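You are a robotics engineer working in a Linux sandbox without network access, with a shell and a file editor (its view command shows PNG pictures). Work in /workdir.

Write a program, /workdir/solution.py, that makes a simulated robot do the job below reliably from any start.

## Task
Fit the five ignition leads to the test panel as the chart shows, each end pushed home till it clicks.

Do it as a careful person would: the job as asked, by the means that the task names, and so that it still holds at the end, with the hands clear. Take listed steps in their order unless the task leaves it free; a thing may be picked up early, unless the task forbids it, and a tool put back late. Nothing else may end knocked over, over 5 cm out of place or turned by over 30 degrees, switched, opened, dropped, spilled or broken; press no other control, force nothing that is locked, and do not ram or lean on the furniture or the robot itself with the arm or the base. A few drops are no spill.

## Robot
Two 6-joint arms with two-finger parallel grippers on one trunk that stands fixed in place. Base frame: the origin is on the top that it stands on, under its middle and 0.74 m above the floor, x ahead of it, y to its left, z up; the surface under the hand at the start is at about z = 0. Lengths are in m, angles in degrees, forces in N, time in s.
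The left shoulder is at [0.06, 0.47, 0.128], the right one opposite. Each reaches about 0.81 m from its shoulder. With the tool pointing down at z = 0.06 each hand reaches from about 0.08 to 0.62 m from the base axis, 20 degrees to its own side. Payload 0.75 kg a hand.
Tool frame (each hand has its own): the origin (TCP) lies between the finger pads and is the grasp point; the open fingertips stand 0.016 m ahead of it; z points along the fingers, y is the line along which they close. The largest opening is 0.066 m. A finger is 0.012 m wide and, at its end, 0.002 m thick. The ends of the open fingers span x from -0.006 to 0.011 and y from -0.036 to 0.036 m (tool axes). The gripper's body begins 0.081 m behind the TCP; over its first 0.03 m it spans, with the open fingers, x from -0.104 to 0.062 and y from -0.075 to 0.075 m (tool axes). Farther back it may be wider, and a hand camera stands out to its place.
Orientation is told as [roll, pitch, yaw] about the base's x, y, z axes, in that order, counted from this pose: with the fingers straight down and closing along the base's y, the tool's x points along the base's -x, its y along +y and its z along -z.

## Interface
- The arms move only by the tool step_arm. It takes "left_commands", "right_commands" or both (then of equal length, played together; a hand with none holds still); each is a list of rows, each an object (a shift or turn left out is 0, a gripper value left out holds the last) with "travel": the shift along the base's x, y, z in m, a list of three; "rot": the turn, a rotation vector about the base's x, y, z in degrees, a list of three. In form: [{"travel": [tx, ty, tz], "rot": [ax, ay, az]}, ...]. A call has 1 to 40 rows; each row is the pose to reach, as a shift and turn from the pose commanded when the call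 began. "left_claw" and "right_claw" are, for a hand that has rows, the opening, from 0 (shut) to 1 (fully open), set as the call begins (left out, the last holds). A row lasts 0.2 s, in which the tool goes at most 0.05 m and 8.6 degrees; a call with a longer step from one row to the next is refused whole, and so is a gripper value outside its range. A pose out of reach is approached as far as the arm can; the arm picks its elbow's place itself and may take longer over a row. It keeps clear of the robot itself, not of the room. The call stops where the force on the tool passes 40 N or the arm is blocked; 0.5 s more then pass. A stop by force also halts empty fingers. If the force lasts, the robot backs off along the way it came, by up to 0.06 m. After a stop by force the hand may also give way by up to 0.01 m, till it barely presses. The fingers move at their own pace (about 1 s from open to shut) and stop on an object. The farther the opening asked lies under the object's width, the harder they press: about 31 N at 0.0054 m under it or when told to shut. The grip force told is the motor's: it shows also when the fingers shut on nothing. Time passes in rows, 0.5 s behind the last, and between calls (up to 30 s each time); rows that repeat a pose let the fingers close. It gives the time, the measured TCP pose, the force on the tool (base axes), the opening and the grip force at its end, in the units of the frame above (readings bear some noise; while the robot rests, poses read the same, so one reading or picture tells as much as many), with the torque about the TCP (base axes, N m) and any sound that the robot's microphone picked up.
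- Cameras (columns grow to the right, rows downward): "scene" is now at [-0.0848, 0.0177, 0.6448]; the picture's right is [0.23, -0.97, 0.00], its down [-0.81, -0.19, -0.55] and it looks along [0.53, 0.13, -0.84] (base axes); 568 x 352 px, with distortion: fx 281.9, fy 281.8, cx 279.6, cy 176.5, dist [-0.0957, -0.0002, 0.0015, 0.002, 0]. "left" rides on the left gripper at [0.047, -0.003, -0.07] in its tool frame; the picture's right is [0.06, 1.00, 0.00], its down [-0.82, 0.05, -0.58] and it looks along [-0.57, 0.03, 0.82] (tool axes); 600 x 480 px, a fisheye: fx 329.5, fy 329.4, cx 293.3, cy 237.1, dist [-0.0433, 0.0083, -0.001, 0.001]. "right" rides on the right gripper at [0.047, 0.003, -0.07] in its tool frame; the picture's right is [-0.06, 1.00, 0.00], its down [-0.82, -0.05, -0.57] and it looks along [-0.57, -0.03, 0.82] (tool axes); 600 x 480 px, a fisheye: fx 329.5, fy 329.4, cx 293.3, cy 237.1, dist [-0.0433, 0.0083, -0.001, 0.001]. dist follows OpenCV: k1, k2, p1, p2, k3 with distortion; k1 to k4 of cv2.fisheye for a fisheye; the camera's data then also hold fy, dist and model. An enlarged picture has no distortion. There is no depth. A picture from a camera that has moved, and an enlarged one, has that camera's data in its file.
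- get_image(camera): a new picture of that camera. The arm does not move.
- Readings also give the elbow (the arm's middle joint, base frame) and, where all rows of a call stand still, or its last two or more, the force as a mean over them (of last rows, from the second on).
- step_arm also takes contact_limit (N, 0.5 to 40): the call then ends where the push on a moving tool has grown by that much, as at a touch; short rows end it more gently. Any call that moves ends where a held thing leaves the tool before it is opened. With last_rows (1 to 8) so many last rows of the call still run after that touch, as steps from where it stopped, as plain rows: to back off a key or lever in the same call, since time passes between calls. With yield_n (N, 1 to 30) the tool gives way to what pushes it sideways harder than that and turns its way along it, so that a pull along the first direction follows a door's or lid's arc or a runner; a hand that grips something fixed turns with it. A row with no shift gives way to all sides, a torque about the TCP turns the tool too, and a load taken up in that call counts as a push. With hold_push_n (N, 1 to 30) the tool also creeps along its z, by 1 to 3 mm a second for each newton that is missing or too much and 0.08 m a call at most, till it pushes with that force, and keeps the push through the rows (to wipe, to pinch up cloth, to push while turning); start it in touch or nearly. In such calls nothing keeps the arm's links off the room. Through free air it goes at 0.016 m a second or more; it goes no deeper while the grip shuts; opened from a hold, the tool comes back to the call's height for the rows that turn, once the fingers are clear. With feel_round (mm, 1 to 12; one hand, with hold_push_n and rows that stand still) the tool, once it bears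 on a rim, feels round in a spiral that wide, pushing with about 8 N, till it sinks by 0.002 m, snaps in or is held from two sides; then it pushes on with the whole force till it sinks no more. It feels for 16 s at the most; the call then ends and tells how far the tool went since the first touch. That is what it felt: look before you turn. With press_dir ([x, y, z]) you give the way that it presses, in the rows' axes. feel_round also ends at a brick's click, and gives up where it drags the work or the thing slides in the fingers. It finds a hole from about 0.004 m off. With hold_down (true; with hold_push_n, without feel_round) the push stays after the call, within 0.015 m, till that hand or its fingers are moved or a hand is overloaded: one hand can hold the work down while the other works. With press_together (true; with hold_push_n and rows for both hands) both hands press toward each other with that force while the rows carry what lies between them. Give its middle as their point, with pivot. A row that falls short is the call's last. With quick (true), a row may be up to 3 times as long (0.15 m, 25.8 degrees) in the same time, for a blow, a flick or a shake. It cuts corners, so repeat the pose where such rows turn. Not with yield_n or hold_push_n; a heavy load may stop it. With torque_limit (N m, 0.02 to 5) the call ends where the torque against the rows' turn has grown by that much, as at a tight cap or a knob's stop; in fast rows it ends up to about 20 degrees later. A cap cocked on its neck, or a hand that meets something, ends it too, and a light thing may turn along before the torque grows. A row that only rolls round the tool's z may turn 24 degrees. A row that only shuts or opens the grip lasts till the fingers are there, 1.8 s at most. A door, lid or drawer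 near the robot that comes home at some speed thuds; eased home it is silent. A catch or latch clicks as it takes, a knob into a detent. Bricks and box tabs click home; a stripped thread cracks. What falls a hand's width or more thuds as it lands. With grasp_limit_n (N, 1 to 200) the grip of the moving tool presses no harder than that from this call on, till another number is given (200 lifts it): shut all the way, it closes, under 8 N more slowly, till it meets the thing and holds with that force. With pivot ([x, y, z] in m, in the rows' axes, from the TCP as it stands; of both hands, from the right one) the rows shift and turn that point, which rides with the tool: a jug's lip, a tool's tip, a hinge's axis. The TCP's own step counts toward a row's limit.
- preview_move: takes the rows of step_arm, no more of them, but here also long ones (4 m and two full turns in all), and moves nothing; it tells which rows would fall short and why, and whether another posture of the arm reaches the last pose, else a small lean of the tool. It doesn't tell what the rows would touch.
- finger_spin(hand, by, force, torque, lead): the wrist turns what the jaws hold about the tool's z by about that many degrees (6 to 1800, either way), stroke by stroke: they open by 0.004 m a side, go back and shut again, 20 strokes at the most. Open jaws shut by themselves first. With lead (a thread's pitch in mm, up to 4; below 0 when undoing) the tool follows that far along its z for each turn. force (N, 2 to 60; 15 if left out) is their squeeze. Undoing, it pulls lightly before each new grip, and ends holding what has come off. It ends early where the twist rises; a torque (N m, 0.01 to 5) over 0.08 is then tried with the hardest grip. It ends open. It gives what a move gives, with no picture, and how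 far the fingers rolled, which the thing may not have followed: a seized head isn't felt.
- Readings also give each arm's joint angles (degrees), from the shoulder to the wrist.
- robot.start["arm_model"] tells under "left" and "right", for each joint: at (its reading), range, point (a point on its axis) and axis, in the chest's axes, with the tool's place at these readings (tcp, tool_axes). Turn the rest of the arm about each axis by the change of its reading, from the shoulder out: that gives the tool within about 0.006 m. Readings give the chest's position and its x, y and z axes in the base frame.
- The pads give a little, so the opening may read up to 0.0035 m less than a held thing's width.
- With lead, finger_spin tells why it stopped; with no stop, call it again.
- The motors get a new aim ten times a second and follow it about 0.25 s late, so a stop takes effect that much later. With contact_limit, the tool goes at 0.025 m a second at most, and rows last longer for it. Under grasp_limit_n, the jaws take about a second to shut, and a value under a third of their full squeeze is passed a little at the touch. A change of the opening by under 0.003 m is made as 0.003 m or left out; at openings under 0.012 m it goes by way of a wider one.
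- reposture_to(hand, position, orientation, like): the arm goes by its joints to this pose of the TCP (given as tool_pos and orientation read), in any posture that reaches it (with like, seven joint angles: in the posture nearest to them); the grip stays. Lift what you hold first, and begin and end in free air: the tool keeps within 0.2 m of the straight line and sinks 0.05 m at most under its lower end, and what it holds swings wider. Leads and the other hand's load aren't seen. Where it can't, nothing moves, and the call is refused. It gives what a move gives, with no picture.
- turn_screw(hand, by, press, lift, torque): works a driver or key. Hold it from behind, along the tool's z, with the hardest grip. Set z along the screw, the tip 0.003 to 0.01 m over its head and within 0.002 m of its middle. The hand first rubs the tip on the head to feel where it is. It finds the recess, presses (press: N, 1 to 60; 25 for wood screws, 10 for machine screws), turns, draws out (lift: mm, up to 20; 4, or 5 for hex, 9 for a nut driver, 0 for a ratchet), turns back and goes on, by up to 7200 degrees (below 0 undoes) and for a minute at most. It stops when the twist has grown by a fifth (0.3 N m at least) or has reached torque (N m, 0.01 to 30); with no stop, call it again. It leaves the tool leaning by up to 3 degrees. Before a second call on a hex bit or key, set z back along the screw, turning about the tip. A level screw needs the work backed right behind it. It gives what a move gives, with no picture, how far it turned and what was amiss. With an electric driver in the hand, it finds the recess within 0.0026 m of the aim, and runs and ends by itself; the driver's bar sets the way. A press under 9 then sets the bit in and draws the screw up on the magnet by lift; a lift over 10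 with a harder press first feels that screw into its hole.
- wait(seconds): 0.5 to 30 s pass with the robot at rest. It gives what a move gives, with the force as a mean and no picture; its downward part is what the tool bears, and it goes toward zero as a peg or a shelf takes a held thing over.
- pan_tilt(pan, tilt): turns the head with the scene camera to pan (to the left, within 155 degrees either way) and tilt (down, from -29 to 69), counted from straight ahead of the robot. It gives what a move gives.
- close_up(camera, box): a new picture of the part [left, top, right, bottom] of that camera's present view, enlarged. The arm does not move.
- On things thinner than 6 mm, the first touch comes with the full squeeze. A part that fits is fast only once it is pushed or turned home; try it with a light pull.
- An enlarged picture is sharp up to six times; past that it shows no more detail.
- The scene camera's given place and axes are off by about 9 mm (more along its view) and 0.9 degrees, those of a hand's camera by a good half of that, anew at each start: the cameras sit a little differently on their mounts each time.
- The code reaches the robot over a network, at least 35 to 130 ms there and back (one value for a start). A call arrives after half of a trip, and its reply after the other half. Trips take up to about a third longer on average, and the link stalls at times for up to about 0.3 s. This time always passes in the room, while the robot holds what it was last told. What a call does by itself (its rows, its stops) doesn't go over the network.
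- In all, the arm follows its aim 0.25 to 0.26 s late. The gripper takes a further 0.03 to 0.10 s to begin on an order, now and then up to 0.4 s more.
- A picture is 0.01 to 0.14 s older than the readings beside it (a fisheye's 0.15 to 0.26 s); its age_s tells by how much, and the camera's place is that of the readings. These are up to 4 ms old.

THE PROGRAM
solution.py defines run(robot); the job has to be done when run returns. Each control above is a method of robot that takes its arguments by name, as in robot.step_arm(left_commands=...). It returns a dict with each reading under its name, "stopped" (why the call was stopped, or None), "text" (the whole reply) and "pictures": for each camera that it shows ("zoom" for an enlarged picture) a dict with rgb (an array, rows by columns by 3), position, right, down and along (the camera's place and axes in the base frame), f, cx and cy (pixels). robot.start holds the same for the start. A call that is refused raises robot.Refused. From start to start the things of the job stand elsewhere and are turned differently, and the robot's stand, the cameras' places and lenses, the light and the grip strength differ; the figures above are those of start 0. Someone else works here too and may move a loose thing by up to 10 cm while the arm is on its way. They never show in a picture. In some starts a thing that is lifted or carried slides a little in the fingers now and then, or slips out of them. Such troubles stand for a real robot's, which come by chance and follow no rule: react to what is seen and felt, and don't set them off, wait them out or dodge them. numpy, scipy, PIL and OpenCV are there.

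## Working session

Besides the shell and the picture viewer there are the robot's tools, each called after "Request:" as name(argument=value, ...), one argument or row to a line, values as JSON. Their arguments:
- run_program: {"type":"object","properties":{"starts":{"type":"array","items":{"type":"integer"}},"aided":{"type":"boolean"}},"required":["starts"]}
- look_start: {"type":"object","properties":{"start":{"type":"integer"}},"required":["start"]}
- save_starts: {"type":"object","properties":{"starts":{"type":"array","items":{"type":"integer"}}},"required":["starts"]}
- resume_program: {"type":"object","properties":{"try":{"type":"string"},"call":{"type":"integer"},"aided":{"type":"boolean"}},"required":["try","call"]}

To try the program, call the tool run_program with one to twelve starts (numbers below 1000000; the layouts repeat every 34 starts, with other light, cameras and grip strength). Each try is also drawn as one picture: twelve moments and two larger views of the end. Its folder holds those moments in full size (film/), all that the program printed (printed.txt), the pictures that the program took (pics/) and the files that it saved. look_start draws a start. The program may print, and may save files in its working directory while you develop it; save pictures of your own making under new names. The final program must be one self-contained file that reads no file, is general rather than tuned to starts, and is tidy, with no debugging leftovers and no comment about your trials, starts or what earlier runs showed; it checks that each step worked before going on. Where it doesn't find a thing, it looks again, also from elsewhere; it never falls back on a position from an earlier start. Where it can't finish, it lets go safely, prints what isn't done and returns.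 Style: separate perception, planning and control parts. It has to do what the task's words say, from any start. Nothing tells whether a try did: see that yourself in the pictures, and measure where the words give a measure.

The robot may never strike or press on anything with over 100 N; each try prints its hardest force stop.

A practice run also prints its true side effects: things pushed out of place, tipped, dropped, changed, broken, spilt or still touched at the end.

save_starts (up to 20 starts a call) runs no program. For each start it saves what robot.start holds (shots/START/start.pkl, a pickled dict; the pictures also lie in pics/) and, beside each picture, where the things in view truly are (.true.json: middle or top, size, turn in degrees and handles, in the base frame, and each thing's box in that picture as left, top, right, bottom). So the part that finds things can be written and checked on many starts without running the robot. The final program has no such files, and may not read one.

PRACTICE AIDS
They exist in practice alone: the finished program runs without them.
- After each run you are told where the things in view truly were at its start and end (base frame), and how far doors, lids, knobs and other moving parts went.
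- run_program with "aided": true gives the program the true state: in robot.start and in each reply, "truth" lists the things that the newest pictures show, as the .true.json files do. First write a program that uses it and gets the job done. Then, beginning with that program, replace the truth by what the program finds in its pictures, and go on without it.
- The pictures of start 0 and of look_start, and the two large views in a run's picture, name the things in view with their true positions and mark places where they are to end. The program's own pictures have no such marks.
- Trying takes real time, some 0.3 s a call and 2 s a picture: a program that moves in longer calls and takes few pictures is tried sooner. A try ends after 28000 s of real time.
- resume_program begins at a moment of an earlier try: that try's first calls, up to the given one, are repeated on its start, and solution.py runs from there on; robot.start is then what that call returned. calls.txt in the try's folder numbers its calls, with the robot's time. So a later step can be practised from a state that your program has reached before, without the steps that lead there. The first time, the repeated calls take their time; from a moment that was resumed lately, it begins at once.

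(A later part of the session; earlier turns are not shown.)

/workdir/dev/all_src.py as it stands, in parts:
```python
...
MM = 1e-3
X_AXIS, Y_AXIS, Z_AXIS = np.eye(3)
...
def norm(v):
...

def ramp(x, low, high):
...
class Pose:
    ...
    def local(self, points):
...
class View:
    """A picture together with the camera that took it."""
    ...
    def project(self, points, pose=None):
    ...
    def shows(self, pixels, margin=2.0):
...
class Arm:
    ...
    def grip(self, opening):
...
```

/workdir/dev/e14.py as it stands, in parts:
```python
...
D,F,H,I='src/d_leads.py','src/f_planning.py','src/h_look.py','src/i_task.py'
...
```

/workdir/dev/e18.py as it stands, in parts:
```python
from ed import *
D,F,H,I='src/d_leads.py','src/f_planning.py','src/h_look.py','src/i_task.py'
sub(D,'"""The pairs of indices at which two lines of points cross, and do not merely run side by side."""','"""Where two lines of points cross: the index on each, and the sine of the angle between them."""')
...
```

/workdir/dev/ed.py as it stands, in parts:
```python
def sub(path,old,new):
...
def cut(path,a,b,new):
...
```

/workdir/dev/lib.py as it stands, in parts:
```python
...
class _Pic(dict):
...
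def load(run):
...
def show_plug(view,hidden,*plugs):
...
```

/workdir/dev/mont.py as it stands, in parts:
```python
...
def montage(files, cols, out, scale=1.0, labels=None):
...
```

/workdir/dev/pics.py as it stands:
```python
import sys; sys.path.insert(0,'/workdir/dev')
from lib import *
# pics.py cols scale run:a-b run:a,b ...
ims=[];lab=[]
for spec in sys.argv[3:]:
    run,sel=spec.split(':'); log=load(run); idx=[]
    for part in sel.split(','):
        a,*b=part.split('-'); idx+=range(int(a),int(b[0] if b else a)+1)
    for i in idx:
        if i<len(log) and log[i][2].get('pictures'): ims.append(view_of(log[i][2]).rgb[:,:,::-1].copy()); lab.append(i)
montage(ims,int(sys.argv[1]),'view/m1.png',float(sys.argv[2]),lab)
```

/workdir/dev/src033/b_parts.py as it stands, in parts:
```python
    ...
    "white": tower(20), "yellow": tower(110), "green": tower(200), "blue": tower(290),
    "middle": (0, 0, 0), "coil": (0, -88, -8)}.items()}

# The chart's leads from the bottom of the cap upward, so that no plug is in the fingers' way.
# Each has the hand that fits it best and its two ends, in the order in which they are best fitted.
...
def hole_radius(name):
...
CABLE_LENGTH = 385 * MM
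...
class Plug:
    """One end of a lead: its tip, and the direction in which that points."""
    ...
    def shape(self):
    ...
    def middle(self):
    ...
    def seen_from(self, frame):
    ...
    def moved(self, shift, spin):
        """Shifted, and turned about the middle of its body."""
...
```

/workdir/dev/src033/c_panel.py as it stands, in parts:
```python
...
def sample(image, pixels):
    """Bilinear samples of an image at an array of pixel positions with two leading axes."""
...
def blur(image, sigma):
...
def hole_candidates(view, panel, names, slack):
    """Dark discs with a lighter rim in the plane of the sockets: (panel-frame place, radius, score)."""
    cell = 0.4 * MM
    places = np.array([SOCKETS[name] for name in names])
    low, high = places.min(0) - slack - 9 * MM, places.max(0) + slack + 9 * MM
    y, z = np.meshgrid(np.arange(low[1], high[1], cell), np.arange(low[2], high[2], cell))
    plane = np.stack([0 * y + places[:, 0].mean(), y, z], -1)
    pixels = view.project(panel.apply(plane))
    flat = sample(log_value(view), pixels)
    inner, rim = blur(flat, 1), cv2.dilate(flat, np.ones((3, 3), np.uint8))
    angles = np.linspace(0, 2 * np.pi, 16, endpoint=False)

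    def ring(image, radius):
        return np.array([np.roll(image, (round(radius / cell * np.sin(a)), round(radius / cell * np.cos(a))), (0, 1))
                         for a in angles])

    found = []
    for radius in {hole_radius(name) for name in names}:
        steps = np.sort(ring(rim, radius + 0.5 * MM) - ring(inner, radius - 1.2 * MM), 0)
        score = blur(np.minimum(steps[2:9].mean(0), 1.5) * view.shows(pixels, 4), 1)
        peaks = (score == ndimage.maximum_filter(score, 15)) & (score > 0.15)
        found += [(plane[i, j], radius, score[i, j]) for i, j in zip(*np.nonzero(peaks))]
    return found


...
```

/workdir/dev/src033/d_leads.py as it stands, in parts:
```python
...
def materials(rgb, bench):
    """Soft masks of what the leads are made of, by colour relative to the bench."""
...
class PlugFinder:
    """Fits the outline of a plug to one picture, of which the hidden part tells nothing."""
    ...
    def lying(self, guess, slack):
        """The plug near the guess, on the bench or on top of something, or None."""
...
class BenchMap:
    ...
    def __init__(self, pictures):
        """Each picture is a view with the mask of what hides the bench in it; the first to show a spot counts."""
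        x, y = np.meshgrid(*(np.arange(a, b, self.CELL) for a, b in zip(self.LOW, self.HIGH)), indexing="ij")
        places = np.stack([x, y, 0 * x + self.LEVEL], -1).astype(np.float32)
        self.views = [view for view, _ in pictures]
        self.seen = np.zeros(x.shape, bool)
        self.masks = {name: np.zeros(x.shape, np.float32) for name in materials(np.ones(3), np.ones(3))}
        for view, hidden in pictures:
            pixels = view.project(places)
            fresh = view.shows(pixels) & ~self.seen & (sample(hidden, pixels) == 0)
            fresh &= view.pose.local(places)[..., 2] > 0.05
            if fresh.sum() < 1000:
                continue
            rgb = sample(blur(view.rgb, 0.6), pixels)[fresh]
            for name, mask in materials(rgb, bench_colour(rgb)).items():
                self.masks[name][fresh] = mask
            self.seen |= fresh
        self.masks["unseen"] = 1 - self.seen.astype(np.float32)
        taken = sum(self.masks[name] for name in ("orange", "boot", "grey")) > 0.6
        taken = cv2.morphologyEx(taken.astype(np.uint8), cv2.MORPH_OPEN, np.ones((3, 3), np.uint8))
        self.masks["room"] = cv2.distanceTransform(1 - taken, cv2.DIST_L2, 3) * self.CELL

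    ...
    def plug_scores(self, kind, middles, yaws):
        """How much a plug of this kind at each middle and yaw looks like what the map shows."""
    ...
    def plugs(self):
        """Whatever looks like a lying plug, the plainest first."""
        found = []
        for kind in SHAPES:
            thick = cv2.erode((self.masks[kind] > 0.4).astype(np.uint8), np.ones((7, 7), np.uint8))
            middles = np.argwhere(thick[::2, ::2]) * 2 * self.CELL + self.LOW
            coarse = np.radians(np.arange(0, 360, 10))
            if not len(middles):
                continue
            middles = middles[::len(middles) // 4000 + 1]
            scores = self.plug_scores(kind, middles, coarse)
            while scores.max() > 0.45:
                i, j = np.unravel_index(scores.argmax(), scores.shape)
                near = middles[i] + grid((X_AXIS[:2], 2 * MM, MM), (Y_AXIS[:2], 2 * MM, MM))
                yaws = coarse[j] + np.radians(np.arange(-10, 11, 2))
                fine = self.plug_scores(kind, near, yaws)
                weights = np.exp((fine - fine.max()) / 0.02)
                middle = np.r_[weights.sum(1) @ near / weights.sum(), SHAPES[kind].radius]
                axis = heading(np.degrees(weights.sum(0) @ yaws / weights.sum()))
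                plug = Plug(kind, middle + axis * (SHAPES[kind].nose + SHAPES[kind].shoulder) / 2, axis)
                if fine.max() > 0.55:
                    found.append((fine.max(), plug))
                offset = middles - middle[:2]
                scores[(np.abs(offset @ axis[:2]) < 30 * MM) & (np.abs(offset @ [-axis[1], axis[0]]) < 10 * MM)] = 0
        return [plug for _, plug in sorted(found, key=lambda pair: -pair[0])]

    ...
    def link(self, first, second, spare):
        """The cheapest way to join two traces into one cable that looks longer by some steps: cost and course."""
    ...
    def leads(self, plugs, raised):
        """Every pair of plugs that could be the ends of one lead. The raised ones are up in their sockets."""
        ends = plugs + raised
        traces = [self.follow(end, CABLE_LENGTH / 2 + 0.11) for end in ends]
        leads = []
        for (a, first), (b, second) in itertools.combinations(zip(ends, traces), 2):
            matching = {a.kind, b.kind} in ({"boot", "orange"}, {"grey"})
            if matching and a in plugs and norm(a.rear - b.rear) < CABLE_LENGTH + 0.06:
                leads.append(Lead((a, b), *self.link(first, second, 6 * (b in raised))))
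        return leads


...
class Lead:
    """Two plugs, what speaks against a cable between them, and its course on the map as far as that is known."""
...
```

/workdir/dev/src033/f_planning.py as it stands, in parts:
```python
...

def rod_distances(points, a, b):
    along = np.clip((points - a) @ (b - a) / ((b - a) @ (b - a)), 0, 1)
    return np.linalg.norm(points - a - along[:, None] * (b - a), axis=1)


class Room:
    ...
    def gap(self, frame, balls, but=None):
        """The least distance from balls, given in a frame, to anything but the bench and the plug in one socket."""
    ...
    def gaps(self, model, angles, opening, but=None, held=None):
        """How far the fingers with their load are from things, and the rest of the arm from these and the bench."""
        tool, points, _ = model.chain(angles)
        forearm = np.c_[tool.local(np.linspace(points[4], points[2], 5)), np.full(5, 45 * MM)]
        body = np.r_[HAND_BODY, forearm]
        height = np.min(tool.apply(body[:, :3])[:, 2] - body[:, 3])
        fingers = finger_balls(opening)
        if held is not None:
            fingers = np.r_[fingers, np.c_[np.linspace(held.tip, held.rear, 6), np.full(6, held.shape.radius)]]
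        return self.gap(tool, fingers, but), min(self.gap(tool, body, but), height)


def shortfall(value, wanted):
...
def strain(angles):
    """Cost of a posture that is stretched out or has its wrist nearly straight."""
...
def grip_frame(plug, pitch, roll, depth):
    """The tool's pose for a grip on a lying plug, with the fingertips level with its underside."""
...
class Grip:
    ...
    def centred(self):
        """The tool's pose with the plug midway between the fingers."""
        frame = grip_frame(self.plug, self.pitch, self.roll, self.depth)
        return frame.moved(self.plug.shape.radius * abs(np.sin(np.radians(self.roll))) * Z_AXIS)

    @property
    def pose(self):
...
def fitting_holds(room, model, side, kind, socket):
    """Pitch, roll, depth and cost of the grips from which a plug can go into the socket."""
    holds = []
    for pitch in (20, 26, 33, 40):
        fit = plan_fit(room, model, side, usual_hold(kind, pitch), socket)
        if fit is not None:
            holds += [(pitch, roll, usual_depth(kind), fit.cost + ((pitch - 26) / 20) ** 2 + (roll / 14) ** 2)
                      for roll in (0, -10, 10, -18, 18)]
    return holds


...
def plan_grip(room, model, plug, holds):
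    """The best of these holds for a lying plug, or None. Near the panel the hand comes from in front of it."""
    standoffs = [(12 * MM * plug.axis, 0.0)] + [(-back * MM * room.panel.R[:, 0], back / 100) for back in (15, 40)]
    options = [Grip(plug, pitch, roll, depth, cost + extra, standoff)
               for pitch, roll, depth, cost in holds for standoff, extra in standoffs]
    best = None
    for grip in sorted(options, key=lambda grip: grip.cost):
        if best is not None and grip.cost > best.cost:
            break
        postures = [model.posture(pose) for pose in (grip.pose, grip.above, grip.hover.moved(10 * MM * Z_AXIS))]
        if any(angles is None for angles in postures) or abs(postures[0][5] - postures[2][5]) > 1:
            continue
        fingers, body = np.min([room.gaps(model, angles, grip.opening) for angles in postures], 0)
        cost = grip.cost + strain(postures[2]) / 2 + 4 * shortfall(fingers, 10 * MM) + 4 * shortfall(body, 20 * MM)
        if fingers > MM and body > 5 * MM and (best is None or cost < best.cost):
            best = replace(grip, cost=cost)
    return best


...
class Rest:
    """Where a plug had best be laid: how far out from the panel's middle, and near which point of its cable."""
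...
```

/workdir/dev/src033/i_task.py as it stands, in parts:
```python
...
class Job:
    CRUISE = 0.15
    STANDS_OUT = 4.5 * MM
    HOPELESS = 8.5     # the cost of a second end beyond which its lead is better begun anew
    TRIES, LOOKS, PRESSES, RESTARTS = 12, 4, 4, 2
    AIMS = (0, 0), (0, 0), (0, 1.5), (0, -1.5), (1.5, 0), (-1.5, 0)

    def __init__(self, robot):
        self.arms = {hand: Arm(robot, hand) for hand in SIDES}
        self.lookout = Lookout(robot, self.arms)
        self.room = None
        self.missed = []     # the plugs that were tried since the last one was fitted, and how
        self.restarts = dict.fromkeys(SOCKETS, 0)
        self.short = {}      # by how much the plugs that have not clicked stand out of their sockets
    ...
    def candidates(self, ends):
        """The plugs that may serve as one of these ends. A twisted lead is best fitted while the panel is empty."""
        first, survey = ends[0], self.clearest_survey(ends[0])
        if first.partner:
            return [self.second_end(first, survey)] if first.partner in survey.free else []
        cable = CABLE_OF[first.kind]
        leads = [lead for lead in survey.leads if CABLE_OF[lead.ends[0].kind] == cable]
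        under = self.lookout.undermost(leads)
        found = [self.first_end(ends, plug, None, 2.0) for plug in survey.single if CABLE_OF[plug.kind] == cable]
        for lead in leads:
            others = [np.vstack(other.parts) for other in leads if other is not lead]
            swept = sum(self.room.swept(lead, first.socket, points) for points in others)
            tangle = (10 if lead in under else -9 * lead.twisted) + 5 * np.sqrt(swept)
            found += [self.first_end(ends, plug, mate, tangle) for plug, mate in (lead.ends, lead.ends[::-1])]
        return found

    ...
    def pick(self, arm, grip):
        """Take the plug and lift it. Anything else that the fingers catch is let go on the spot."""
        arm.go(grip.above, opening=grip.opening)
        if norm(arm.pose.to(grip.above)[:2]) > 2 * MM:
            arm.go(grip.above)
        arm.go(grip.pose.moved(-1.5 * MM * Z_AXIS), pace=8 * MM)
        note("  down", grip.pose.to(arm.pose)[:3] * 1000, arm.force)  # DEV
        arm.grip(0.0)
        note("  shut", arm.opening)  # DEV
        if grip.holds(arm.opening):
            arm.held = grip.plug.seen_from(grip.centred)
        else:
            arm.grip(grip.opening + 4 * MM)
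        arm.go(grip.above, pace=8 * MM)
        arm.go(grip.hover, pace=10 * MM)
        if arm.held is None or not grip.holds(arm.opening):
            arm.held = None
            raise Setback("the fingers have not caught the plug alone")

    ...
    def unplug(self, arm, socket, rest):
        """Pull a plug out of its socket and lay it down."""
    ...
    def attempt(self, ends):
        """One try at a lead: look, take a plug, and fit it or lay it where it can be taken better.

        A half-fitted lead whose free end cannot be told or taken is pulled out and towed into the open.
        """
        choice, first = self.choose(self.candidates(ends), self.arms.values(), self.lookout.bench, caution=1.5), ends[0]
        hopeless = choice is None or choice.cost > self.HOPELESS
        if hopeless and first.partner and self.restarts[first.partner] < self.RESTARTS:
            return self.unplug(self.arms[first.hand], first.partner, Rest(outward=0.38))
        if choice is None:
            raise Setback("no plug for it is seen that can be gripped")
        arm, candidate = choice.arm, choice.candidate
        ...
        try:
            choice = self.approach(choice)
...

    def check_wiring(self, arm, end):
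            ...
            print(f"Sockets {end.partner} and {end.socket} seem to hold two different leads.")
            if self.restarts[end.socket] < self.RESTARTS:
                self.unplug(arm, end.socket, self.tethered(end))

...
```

```bash
cd /workdir && python dev/svp.py 3 033_start120:219,260,297,326,370,396,452,473,506,535,575,610; grep -E "survey|cross" runs/033_start120/notes.txt | awk -F'[][]' '$2>=215'
```

```text
[217] survey 0 4 plugs [2, 1] []
[218]     cross 0.5 1.4
[219]     cross 0.87 -1.9
[219]   crossing [172.9 421. ] [165.9 314.1] -0.4
[246] survey 0 3 plugs [2, -1] [1.1]
[250] survey 1 3 plugs [2, 0] [0.9]
[255] survey 2 3 plugs [2, 0] [1.2]
[260] survey 3 3 plugs [2, 3] [0.2]
[284] survey 0 4 plugs [2, 2] []
[285]     cross 0.2 -0.4
[286]     cross 0.06 0.2
[287]     cross 0.01 -0.0
[288]     cross 0.01 0.1
[289]     cross 0.02 0.1
[290]     cross 0.01 0.9
[291]     cross 0.01 0.4
[292]     cross 0.01 -0.2
[293]     cross 0.03 0.1
[294]     cross 0.13 0.1
[295]     cross 0.02 -0.1
[296]     cross 0.01 -0.0
[297]     cross 0.08 0.2
[297]   crossing [-49.6 470.6] [ 77.2 262.1] -0.0
[313] survey 0 4 plugs [2, 1] []
[314]     cross 0.15 -0.5
[315]     cross 0.03 0.1
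[316]     cross 0.02 0.0
[317]     cross 0.03 -0.0
[318]     cross 0.02 -0.1
[319]     cross 0.01 -0.1
[320]     cross 0.03 -0.1
[321]     cross 0.06 -0.2
[322]     cross 0.04 -0.2
[323]     cross 0.1 -0.1
[324]     cross 0.04 -0.1
[325]     cross 0.08 0.2
[326]     cross 0.18 -0.7
[326]   crossing [-36.4 526.9] [ 84.5 264. ] -0.0
[356] survey 0 3 plugs [2, -2] [0.6]
[360] survey 1 3 plugs [2, -1] [0.4]
[365] survey 2 3 plugs [2, -2] [0.4]
[370] survey 3 3 plugs [2, 0] [0.2]
[394] survey 0 4 plugs [2, 2] []
[395]     cross 0.7 -2.1
[396]     cross 0.66 -0.9
[396]   crossing [-11.2 444.6] [ 74.8 266.5] -1.9
[423] survey 0 3 plugs [2, -2] [24.9]
[452] survey 0 2 plugs [3] []
[473] survey 0 2 plugs [5] []
[506] survey 0 1 plugs [-2] [33.4]
[535] survey 0 2 plugs [4] []
[575] survey 0 1 plugs [-2] [32.7]Traceback (most recent call last):
  File "/workdir/dev/svp.py", line 9, in <module>
    k=part.endswith('r'); i=max(h for h in halves if h<=int(part.rstrip('r')))+k
                            ~~~^^^^^^^^^^^^^^^^^^^^^^^^^^^^^^^^^^^^^^^^^^^^^^^
ValueError: max() iterable argument is empty
```

View /workdir/view/m1.png

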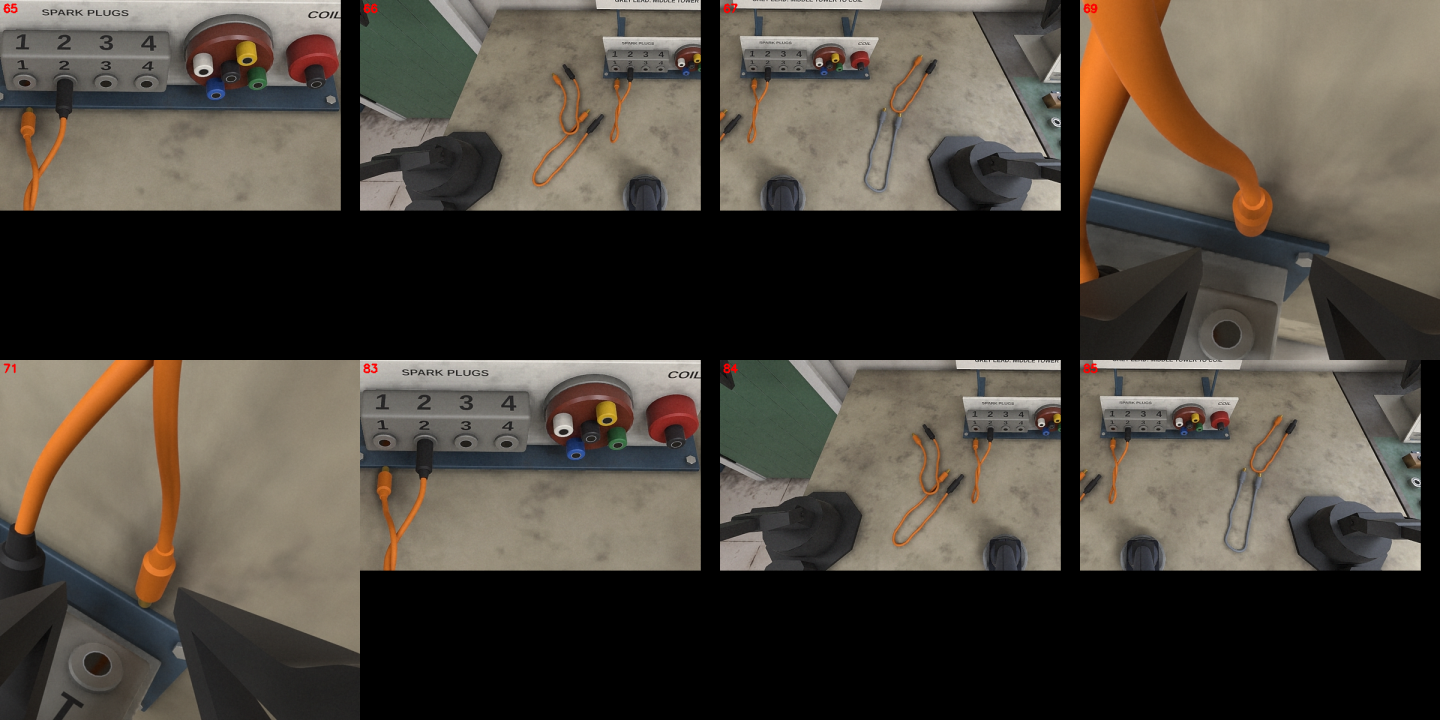

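```bash
cd /workdir && cat dev/svp.py; python - <<'E'
import sys; sys.path.insert(0,'dev')
from lib import *
L=load('033_start120'); print([(i,k['box']) for i,(n,k,r) in enumerate(L) if n=='close_up' and k['camera']=='scene'][:5])
E
```

```text
import sys; sys.path.insert(0,'/workdir/dev')
from lib import *
# svp.py cols run:callL,callR ... : the last scene survey picture (left or right half) at or before these calls
ims=[];lab=[]
for spec in sys.argv[2:]:
    run,sel=spec.split(':'); log=load(run)
    halves=[i for i in range(1,len(log)-1) if all(log[j][0]=='close_up' and log[j][1]['camera']=='scene' and log[j][1]['box'][3]-log[j][1]['box'][1]>200 for j in(i,i+1)) and log[i][1]['box'][0]<30 and log[i+1][1]['box'][2]>540]
    for part in sel.split(','):
        k=part.endswith('r'); i=max(h for h in halves if h<=int(part.rstrip('r')))+k
        im=view_of(log[i][2]).rgb[:,:,::-1]
        ims.append(cv2.resize(im[30:300,0:400] if k else im[30:300,160:560],None,fx=1.25,fy=1.25,interpolation=cv2.INTER_CUBIC)); lab.append(f'{run[9:]}:{i}')
montage(ims,int(sys.argv[1]),'/workdir/view/m1.png',1.0,lab)
[(5, [215, 106, 354, 146]), (30, [44, 73, 279, 295]), (31, [279, 73, 514, 295]), (32, [138, 114, 197, 155]), (33, [132, 143, 194, 189])]
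```

```bash
cd /workdir && sed -i "s/\['box'\]\[0\]<30/['box'][0]<90/; s/\['box'\]\[2\]>540/['box'][2]>480/" dev/svp.py && python dev/svp.py 3 033_start120:219,260,297,326,370,396,452,473,506,535,575
```

```text
(no output)
```

View /workdir/view/m1.png

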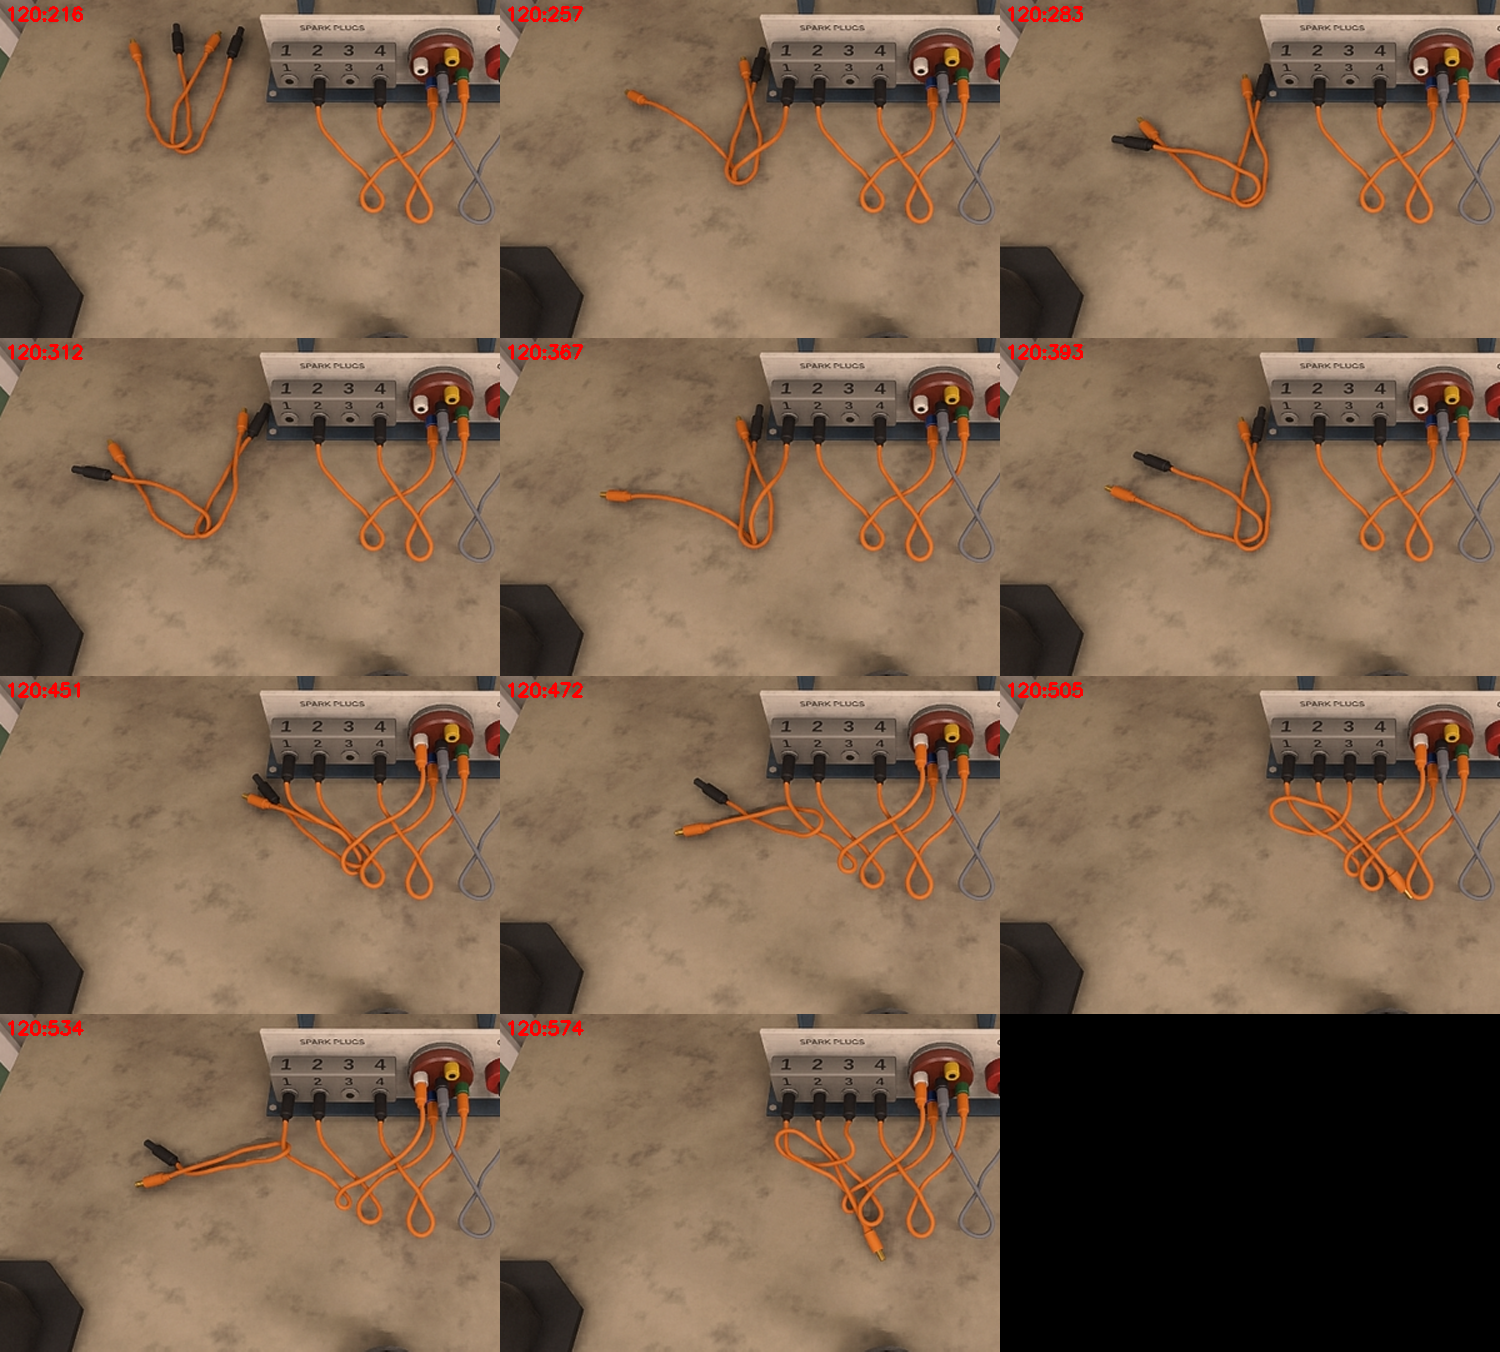

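```bash
cd /workdir && (python dev/dump.py 033_start120 033_start138 033_start148 033_start126 > /tmp/d1.txt 2>&1 & python dev/dump.py 033_start133 033_start131 033_start129 033_start130 033_start160 2>&1 | tail; wait); cat /tmp/d1.txt; python dev/dec.py 033_start138 033_start148 033_start133
```

```text
033_start133 494 495
033_start131 415 416
033_start129 343 344
033_start130 372 373
033_start160 600 601
033_start120 610 611
033_start138 492 493
033_start148 427 428
033_start126 311 312
033_start138 L3 [47]l:b>2(119,384,21) [74]l:o>bl(-70,377,62) L3 [117]r:o>gr(158,-198,-23) [143]r:b>4(-41,-134,-31) L3 [191]r:g>co(-2,-158,31) [218]r:g>mi(-28,-201,-32) L3 [258]l:b>1(-25,244,-28) =>~ L2 [293]l:o>~(-37,333,-25) L3 [323]l:b>1(11,510,43) =>~ L3 [355]l:b>1(-72,345,25) [382]l:o>wh(-116,398,68) L3 [423]l:o>~(109,306,1) [439]l:b>3(80,342,-28) [466]l:o>ye(-111,287,67)
033_start148 [32]l:b>2(168,306,-3) [62]l:o>bl(-124,315,65) [95]r:b>~(92,-343,-35) [112]r:o>gr(26,-360,-24) !plug_is_no [121]r:o>gr(27,-360,-24) !plug_is_no [130]r:b>~(29,-389,-39) [151]r:b>~(48,-340,-26) [170]r:o>gr(32,-365,-16) [195]r:b>4(-117,-183,-81) [228]r:g>~(97,-204,-8) [246]r:g>co(38,-204,2) [272]r:g>mi(-64,-251,-50) [299]l:b>1(-46,352,-13) [325]l:o>wh(-62,414,57) =>~ [343]l:o>wh(-38,341,40) [372]l:b>3(62,362,11) [402]l:o>ye(-105,302,64)
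033_start133 L3 [45]l:b>2(79,362,29) [75]l:o>bl(-74,318,52) [101]r:o>gr(133,-169,21) [130]r:b>4(-24,-190,-37) !plug_is_no [138]r:b>4(-24,-190,-37) !plug_is_no [146]r:UNPLUG-green L3 [181]r:b>~(-23,-178,42) [202]r:o>gr(18,-346,-3) L3 [243]r:UNPLUG-green [266]r:o>gr(-3,-331,-27) [293]r:b>4(-132,-187,-90) [331]r:g>co(-13,-165,-19) [358]r:g>mi(-35,-219,-37) [385]l:b>1(77,274,-148) [416]l:o>wh(-44,316,30) [441]l:b>3(99,507,-10) [470]l:o>ye(-94,284,60)
```

```bash
cd /workdir && awk -F'[][]' '$2>=128 && $2<=146 || $2>=225 && $2<=243' runs/033_start133/notes.txt; echo; awk -F'[][]' '$2>=110 && $2<=121' runs/033_start148/notes.txt; echo; awk -F'[][]' '$2>=366' runs/033_start131/notes.txt; python dev/pics.py 4 0.8 033_start133:130,132,229,233,243 033_start148:112,114,123
```

```text
[128]     gap 4 0.1 2 True
[130] survey 0 7 plugs [-2, 2, 4, 3] [33.5]
[130] right boot 4 [ -23.9 -190.     8.5] -37  1.9
[132]     rating 0.67 0.57
[132]     rating 0.58 0.57
[132]     rating 0.39 0.32
[134] SETBACK the plug is no longer where it was seen
[136]     gap 4 0.1 2 True
[138] survey 0 7 plugs [-3, 2, 4, 3] [33.8]
[138] right boot 4 [ -23.8 -189.8    8.5] -37  5.9
[140]     rating 0.67 0.56
[140]     rating 0.67 0.55
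[140]     rating 0.36 0.29
[142] SETBACK the plug is no longer where it was seen
[144]     gap 4 0.1 2 True
[146] survey 0 7 plugs [-3, 2, 4, 3] [33.7]
[146] right UNPLUG green 0
[227]     gap 4 0.1 2 True
[229] survey 0 7 plugs [2, 2, 7] [0.]
[233] survey 1 6 plugs [2, 15, 2] [0.]
[238] survey 2 7 plugs [2, 3, 2] [0.]
[243] survey 3 6 plugs [2, 3, 2] [0.]
[243] right UNPLUG green 0

[111] survey 0 8 plugs [2, 2, 5, 8] []
[112]     cross 0.39 1.2
[112]   crossing [ 62.4 362.2] [-45.6 351.8] 0.4
[112] right orange green [  26.4 -359.8    7.5] -24  1.8
[114]     rating 0.43 0.46
[114]     rating 0.43 0.44
[114]     rating 0.35 0.29
[116] SETBACK the plug is no longer where it was seen
[118]     gap green 0.08 1 True
[118]     gap 4 0.07 1 True
[120] survey 0 8 plugs [2, 2, 5, 8] []
[121]     cross 0.45 1.4
[121]   crossing [ 62.3 362.1] [-46.1 351.3] 0.5
[121] right orange green [  26.8 -359.7    7.5] -24  5.8

[366]     rating 0.71 0.96
[366]   held 0.0128 [ 0.5  0.1 -1.3] [-0.1 -0.8 -0.2]
[369]     rating 0.53 0.88
[369]   held 0.0128 [ 0.2  0.1 -0.3] [-0.1  0.1 -0.3]
[369]   sighted ['yellow'] [ 0.1 -0.3 -0.1]
[369]   fit yellow 30 0.36 0 0
[371]    set [-4.4 -0.2 -0.5] [0.1 0.1] [-3.1  9.5 -2.1] 
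[372]    wiggle 4 [ 3.7 -0.7 -1.4] [ 0.1 -0.2] [-6.8  8.  -2. ] 
[373]    wiggle 7 [ 6.  -0.  -0.7] [-0.3 -0.7] [-9.5  7.3 -6.9] 
[375]    push 10 [ 9.3 -0.1 -0.9] [ 0.1 -0.1] [-14.7   9.7  -1.1] 
[377]    push 10 [ 9.5 -0.2 -0.7] [0.3 0.3] [-16.9  16.1   0.9] 
[379]    push 14 [ 9.7 -0.7 -1.1] [0.2 0.1] [-16.2   3.9   4.7] 
[381]    push 18 [10.  -0.7 -1.1] [-0.2 -0.5] [-20.7   7.2  -0.7] 
[383]    push 22 [10.2 -0.6 -1.1] [-0.1 -0.1] [-1.4  3.1  3.4] 
[385]    push 24 [10.3 -0.6 -1.1] [-0.5 -0.9] [-0.3  0.2  3.6] 
[387]    push 24 [10.4 -0.6 -1. ] [-0.4 -0.5] [0.1 1.2 0.5] 
[389]    push 26 [10.5 -0.7 -1. ] [-0.5 -0.7] [ 0.8 -0.8  3.3] 
[391]    push 26 [10.7 -0.4 -1.1] [-0.3 -0.5] [ 0.6  0.2 -0.4] 
[393]    push 28 [10.8 -0.5 -1. ] [-0.4 -0.7] [-0.2  2.3  1.6] 
[397]    off [  4.6 -10.4   0. ]
[400]     gap yellow 0.43 3 False
[400] right PRESS yellow 0 0.0032
[404]    at [11.  -1.  -0.6] [ 0.  -0.2] [-1.5 -3.  -0.1] 
[406]    push 10 [10.7  0.6 -0.8] [0.1 0. ] [-16.1  -5.6  -0.2] 
[407]    push 14 [12.9  0.9 -0.8] [0.  0.3] [-19.2  -7.   -1. ] 
[408]    push 14 [12.9  0.9 -0.8] [0.  0.3] [-18.9  -5.8  -0.2] 
[409]    push 18 [14.7  1.1 -0.7] [0.  0.1] [-24.9  -3.3   0.2] snap
[413]    off [-0.4  0.4 -2.9]
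```

View /workdir/view/m1.png

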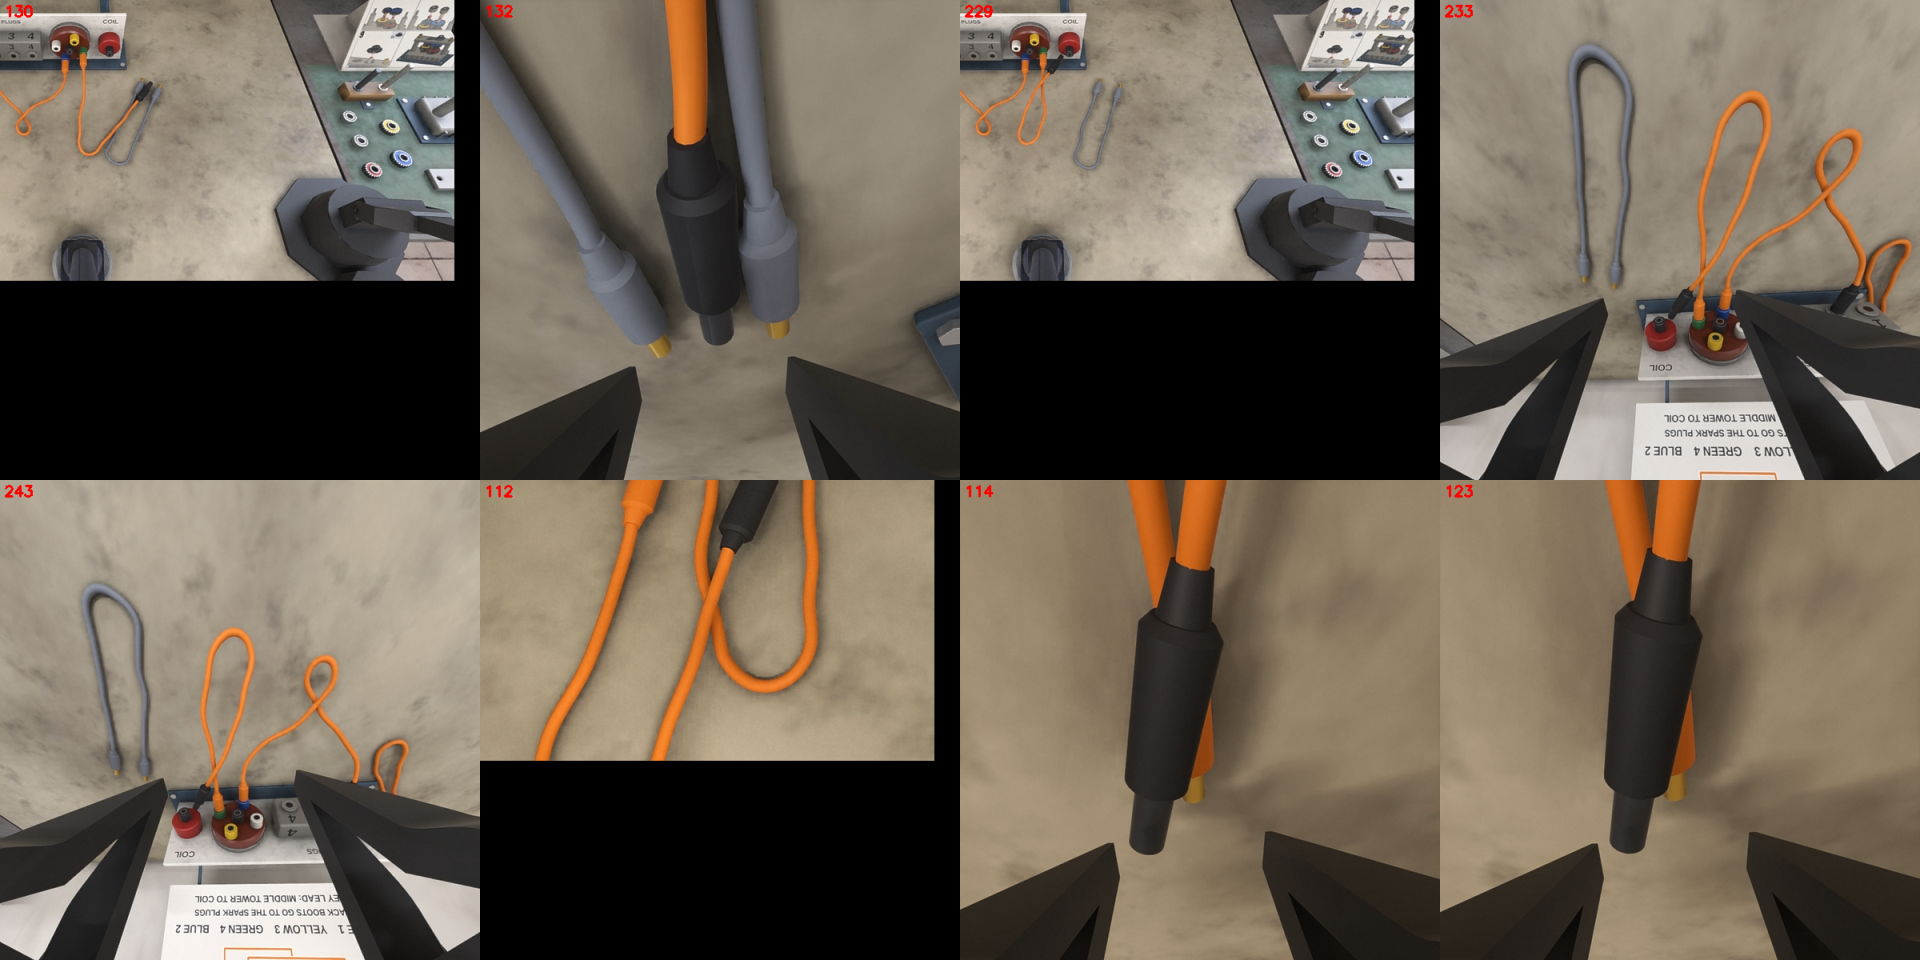

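```bash
cd /workdir && python - <<'E'
import sys; sys.path.insert(0,'dev')
from ed import *
# memory
cut('src/d_leads.py','''        x, y = np.meshgrid(*(np.arange(a, b, self.CELL)''','''            if fresh.sum() < 1000''','''        xs, ys = (np.arange(low, high, self.CELL) for low, high in zip(self.LOW, self.HIGH))
        row = ys[:, None] * Y_AXIS + self.LEVEL * Z_AXIS
        self.views = [view for view, _ in pictures]
        self.seen = np.zeros((len(xs), len(ys)), bool)
        self.masks = {name: np.zeros(self.seen.shape, np.float32) for name in materials(np.ones(3), np.ones(3))}
        for view, hidden in pictures:
            pixels = np.array([view.project(row + x * X_AXIS).astype(np.float32) for x in xs])
            ahead = np.array([view.pose.local(row + x * X_AXIS)[:, 2] > 0.05 for x in xs])
            fresh = ahead & view.shows(pixels) & ~self.seen & (sample(hidden, pixels) == 0)
''')
sub('src/d_leads.py','''            scores = self.plug_scores(kind, middles, coarse)
''','''            scores = np.hstack([self.plug_scores(kind, middles, [yaw]) for yaw in coarse])
''')
cut('src/c_panel.py','''    def ring(image, radius):''','''        score = blur(np.minimum''','''    def aside(image, radius, angle):
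        return np.roll(image, (round(radius / cell * np.sin(angle)), round(radius / cell * np.cos(angle))), (0, 1))

    found, steps = [], np.empty((len(angles), *flat.shape), np.float32)
    for radius in {hole_radius(name) for name in names}:
        for step, angle in zip(steps, angles):
            step[:] = aside(rim, radius + 0.5 * MM, angle) - aside(inner, radius - 1.2 * MM, angle)
        steps.sort(0)
''')
# prior
sub('src/d_leads.py','''        """Every pair of plugs that could be the ends of one lead. The raised ones are up in their sockets."""
''','''        """Every pair of plugs that could be the ends of one lead. The raised ones are up in their sockets.

        The cables keep their bend, so the plugs of a lying lead tend to be close together.
        """
''')
sub('src/d_leads.py','''            if matching and a in plugs and norm(a.rear - b.rear) < CABLE_LENGTH + 0.06:
                leads.append(Lead((a, b), *self.link(first, second, 6 * (b in raised))))
''','''            span = norm(a.rear - b.rear)
            if matching and a in plugs and span < CABLE_LENGTH + 0.06:
                cost, course = self.link(first, second, 6 * (b in raised))
                leads.append(Lead((a, b), cost + 4 * ramp(span, 0.06, 0.15) * (b in plugs), course))
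''')
# twisted
sub('src/i_task.py','''        """The plugs that may serve as one of these ends. A twisted lead is best fitted while the panel is empty."""
''','''        """The plugs that may serve as one of these ends.

        A twisted lead is kept for an outermost socket, beside which its other end can hang within reach.
        """
''')
sub('src/i_task.py','''            tangle = (10 if lead in under else -9 * lead.twisted) + 5 * np.sqrt(swept)
''','''            twist = lead.twisted * (-9 if first.socket in OUTERMOST else 4)
            tangle = (10 if lead in under else twist) + 5 * np.sqrt(swept)
''')
sub('src/b_parts.py','''    "middle": (0, 0, 0), "coil": (0, -88, -8)}.items()}
''','''    "middle": (0, 0, 0), "coil": (0, -88, -8)}.items()}
OUTERMOST = "1", "coil"
''')
# grips
sub('src/f_planning.py','''for roll in (0, -10, 10, -18, 18)]''','''for roll in (0, -10, 10, -18, 18, -28, 28, -38, 38)]''')
sub('src/f_planning.py','''        """The tool's pose with the plug midway between the fingers."""
        frame = grip_frame(self.plug, self.pitch, self.roll, self.depth)
        return frame.moved(self.plug.shape.radius * abs(np.sin(np.radians(self.roll))) * Z_AXIS)
''','''        """The tool's pose with the plug midway between the fingers, and the lower one clear of the bench."""
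        dip = self.plug.shape.radius * abs(np.sin(np.radians(self.roll)))
        air = max(self.plug.middle[2] - self.plug.shape.radius - 4 * MM, 0)
        return grip_frame(self.plug, self.pitch, self.roll, self.depth).moved(max(dip - air, 0) * Z_AXIS)

    @property
    def held(self):
        return self.plug.seen_from(self.centred)
''')
sub('src/f_planning.py','''        cost = grip.cost + strain(postures[2]) / 2 + 4 * shortfall(fingers, 10 * MM) + 4 * shortfall(body, 20 * MM)
''','''        cost = grip.cost + strain(postures[2]) / 2 + 4 * shortfall(fingers, 10 * MM) + 4 * shortfall(body, 20 * MM)
        cost += 2 * (room.gap(grip.hover, plug_balls(grip.held)) < 2 * MM)
''')
sub('src/f_planning.py','''            fingers = np.r_[fingers, np.c_[np.linspace(held.tip, held.rear, 6), np.full(6, held.shape.radius)]]
''','''            fingers = np.r_[fingers, plug_balls(held)]
''')
sub('src/f_planning.py','''def rod_distances(''','''def plug_balls(plug):
    return np.c_[np.linspace(plug.tip, plug.rear, 6), np.full(6, plug.shape.radius)]


def rod_distances(''')
sub('src/i_task.py','''arm.held = grip.plug.seen_from(grip.centred)''','''arm.held = grip.held''')
sub('src/i_task.py','''TRIES, LOOKS, PRESSES, RESTARTS = 12, 4, 4, 2
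''','''TRIES, LOOKS, PRESSES = 18, 4, 4
    TOWS = 0.38, 0.5, 0.33, 0.45     # how far out a lead is laid each time that it is begun anew
''')
sub('src/i_task.py','''        if hopeless and first.partner and self.restarts[first.partner] < self.RESTARTS:
            return self.unplug(self.arms[first.hand], first.partner, Rest(outward=0.38))
''','''        if hopeless and first.partner and self.restarts[first.partner] < len(self.TOWS):
            return self.unplug(self.arms[first.hand], first.partner, Rest(self.TOWS[self.restarts[first.partner]]))
''')
sub('src/i_task.py','''self.restarts[end.socket] < self.RESTARTS''','''self.restarts[end.socket] < len(self.TOWS)''')
E
python dev/c194.py; cat > dev/hv2.py <<'E'
import sys; sys.path.insert(0,'/workdir/dev')
from lib import *
import lib
ims=[]
for spec in sys.argv[1:]:
    run,call=spec.split(':')
    h=next(h for h in pickle.load(open(f'/workdir/dev/sv/hover_{run}.pkl','rb')) if h['call']==int(call))
    v=View(lib._Pic(h['pic']),Pose(*h['pose'])); hid=cv2.imdecode(h['hidden'],0); F=PlugFinder(v,hid)
    got=[]; _r=F.refine
    F.refine=lambda p,d:(got.append(_r(p,d)),got[-1])[1]
    p=F.lying(Plug(*h['guess']),h['slack'])
    for s,q in got[:8]: print(round(s,2),q.middle*1000,q.axis)
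    ims.append(show_plug(v,hid,got[0][1],max(got,key=lambda g:g[0])[1]))
montage(ims,3,'/workdir/view/m1.png',1.0)
E
python dev/hv2.py 033_start133:132
```

```text
import (91, 91)
5 (163, 119) panel [ 334.96 -129.95    0.  ] 0.21788853319581666
6 (169, 118) left mount [-0.22  0.44  2.78]
8 (193, 132)   sighted 9 [ -3.54 -10.39   0.15]
31 (382, 382) survey 0 10
4 True 1.5278491973876953 (382, 382)
    rating 0.67 0.57
    rating 0.58 0.57
    rating 0.39 0.32
0.57 [ 375.4  -140.67   15.27] [ 0.81 -0.58 -0.11]
0.45 [ 374.77 -140.32   15.09] [-0.8   0.58  0.16]
0.27 [ 371.84 -137.34   14.76] [ 0.8 -0.6 -0. ]
0.2 [ 371.12 -139.04   26.48] [ 0.71 -0.68  0.2 ]
0.57 [ 379.46 -143.18   15.86] [ 0.79 -0.58 -0.2 ]
0.38 [ 367.1  -135.11   15.12] [ 0.83 -0.55  0.09]
0.47 [ 372.65 -138.54   16.27] [ 0.73 -0.58 -0.35]
0.23 [ 375.28 -140.53   11.15] [ 0.79 -0.58  0.18]
```

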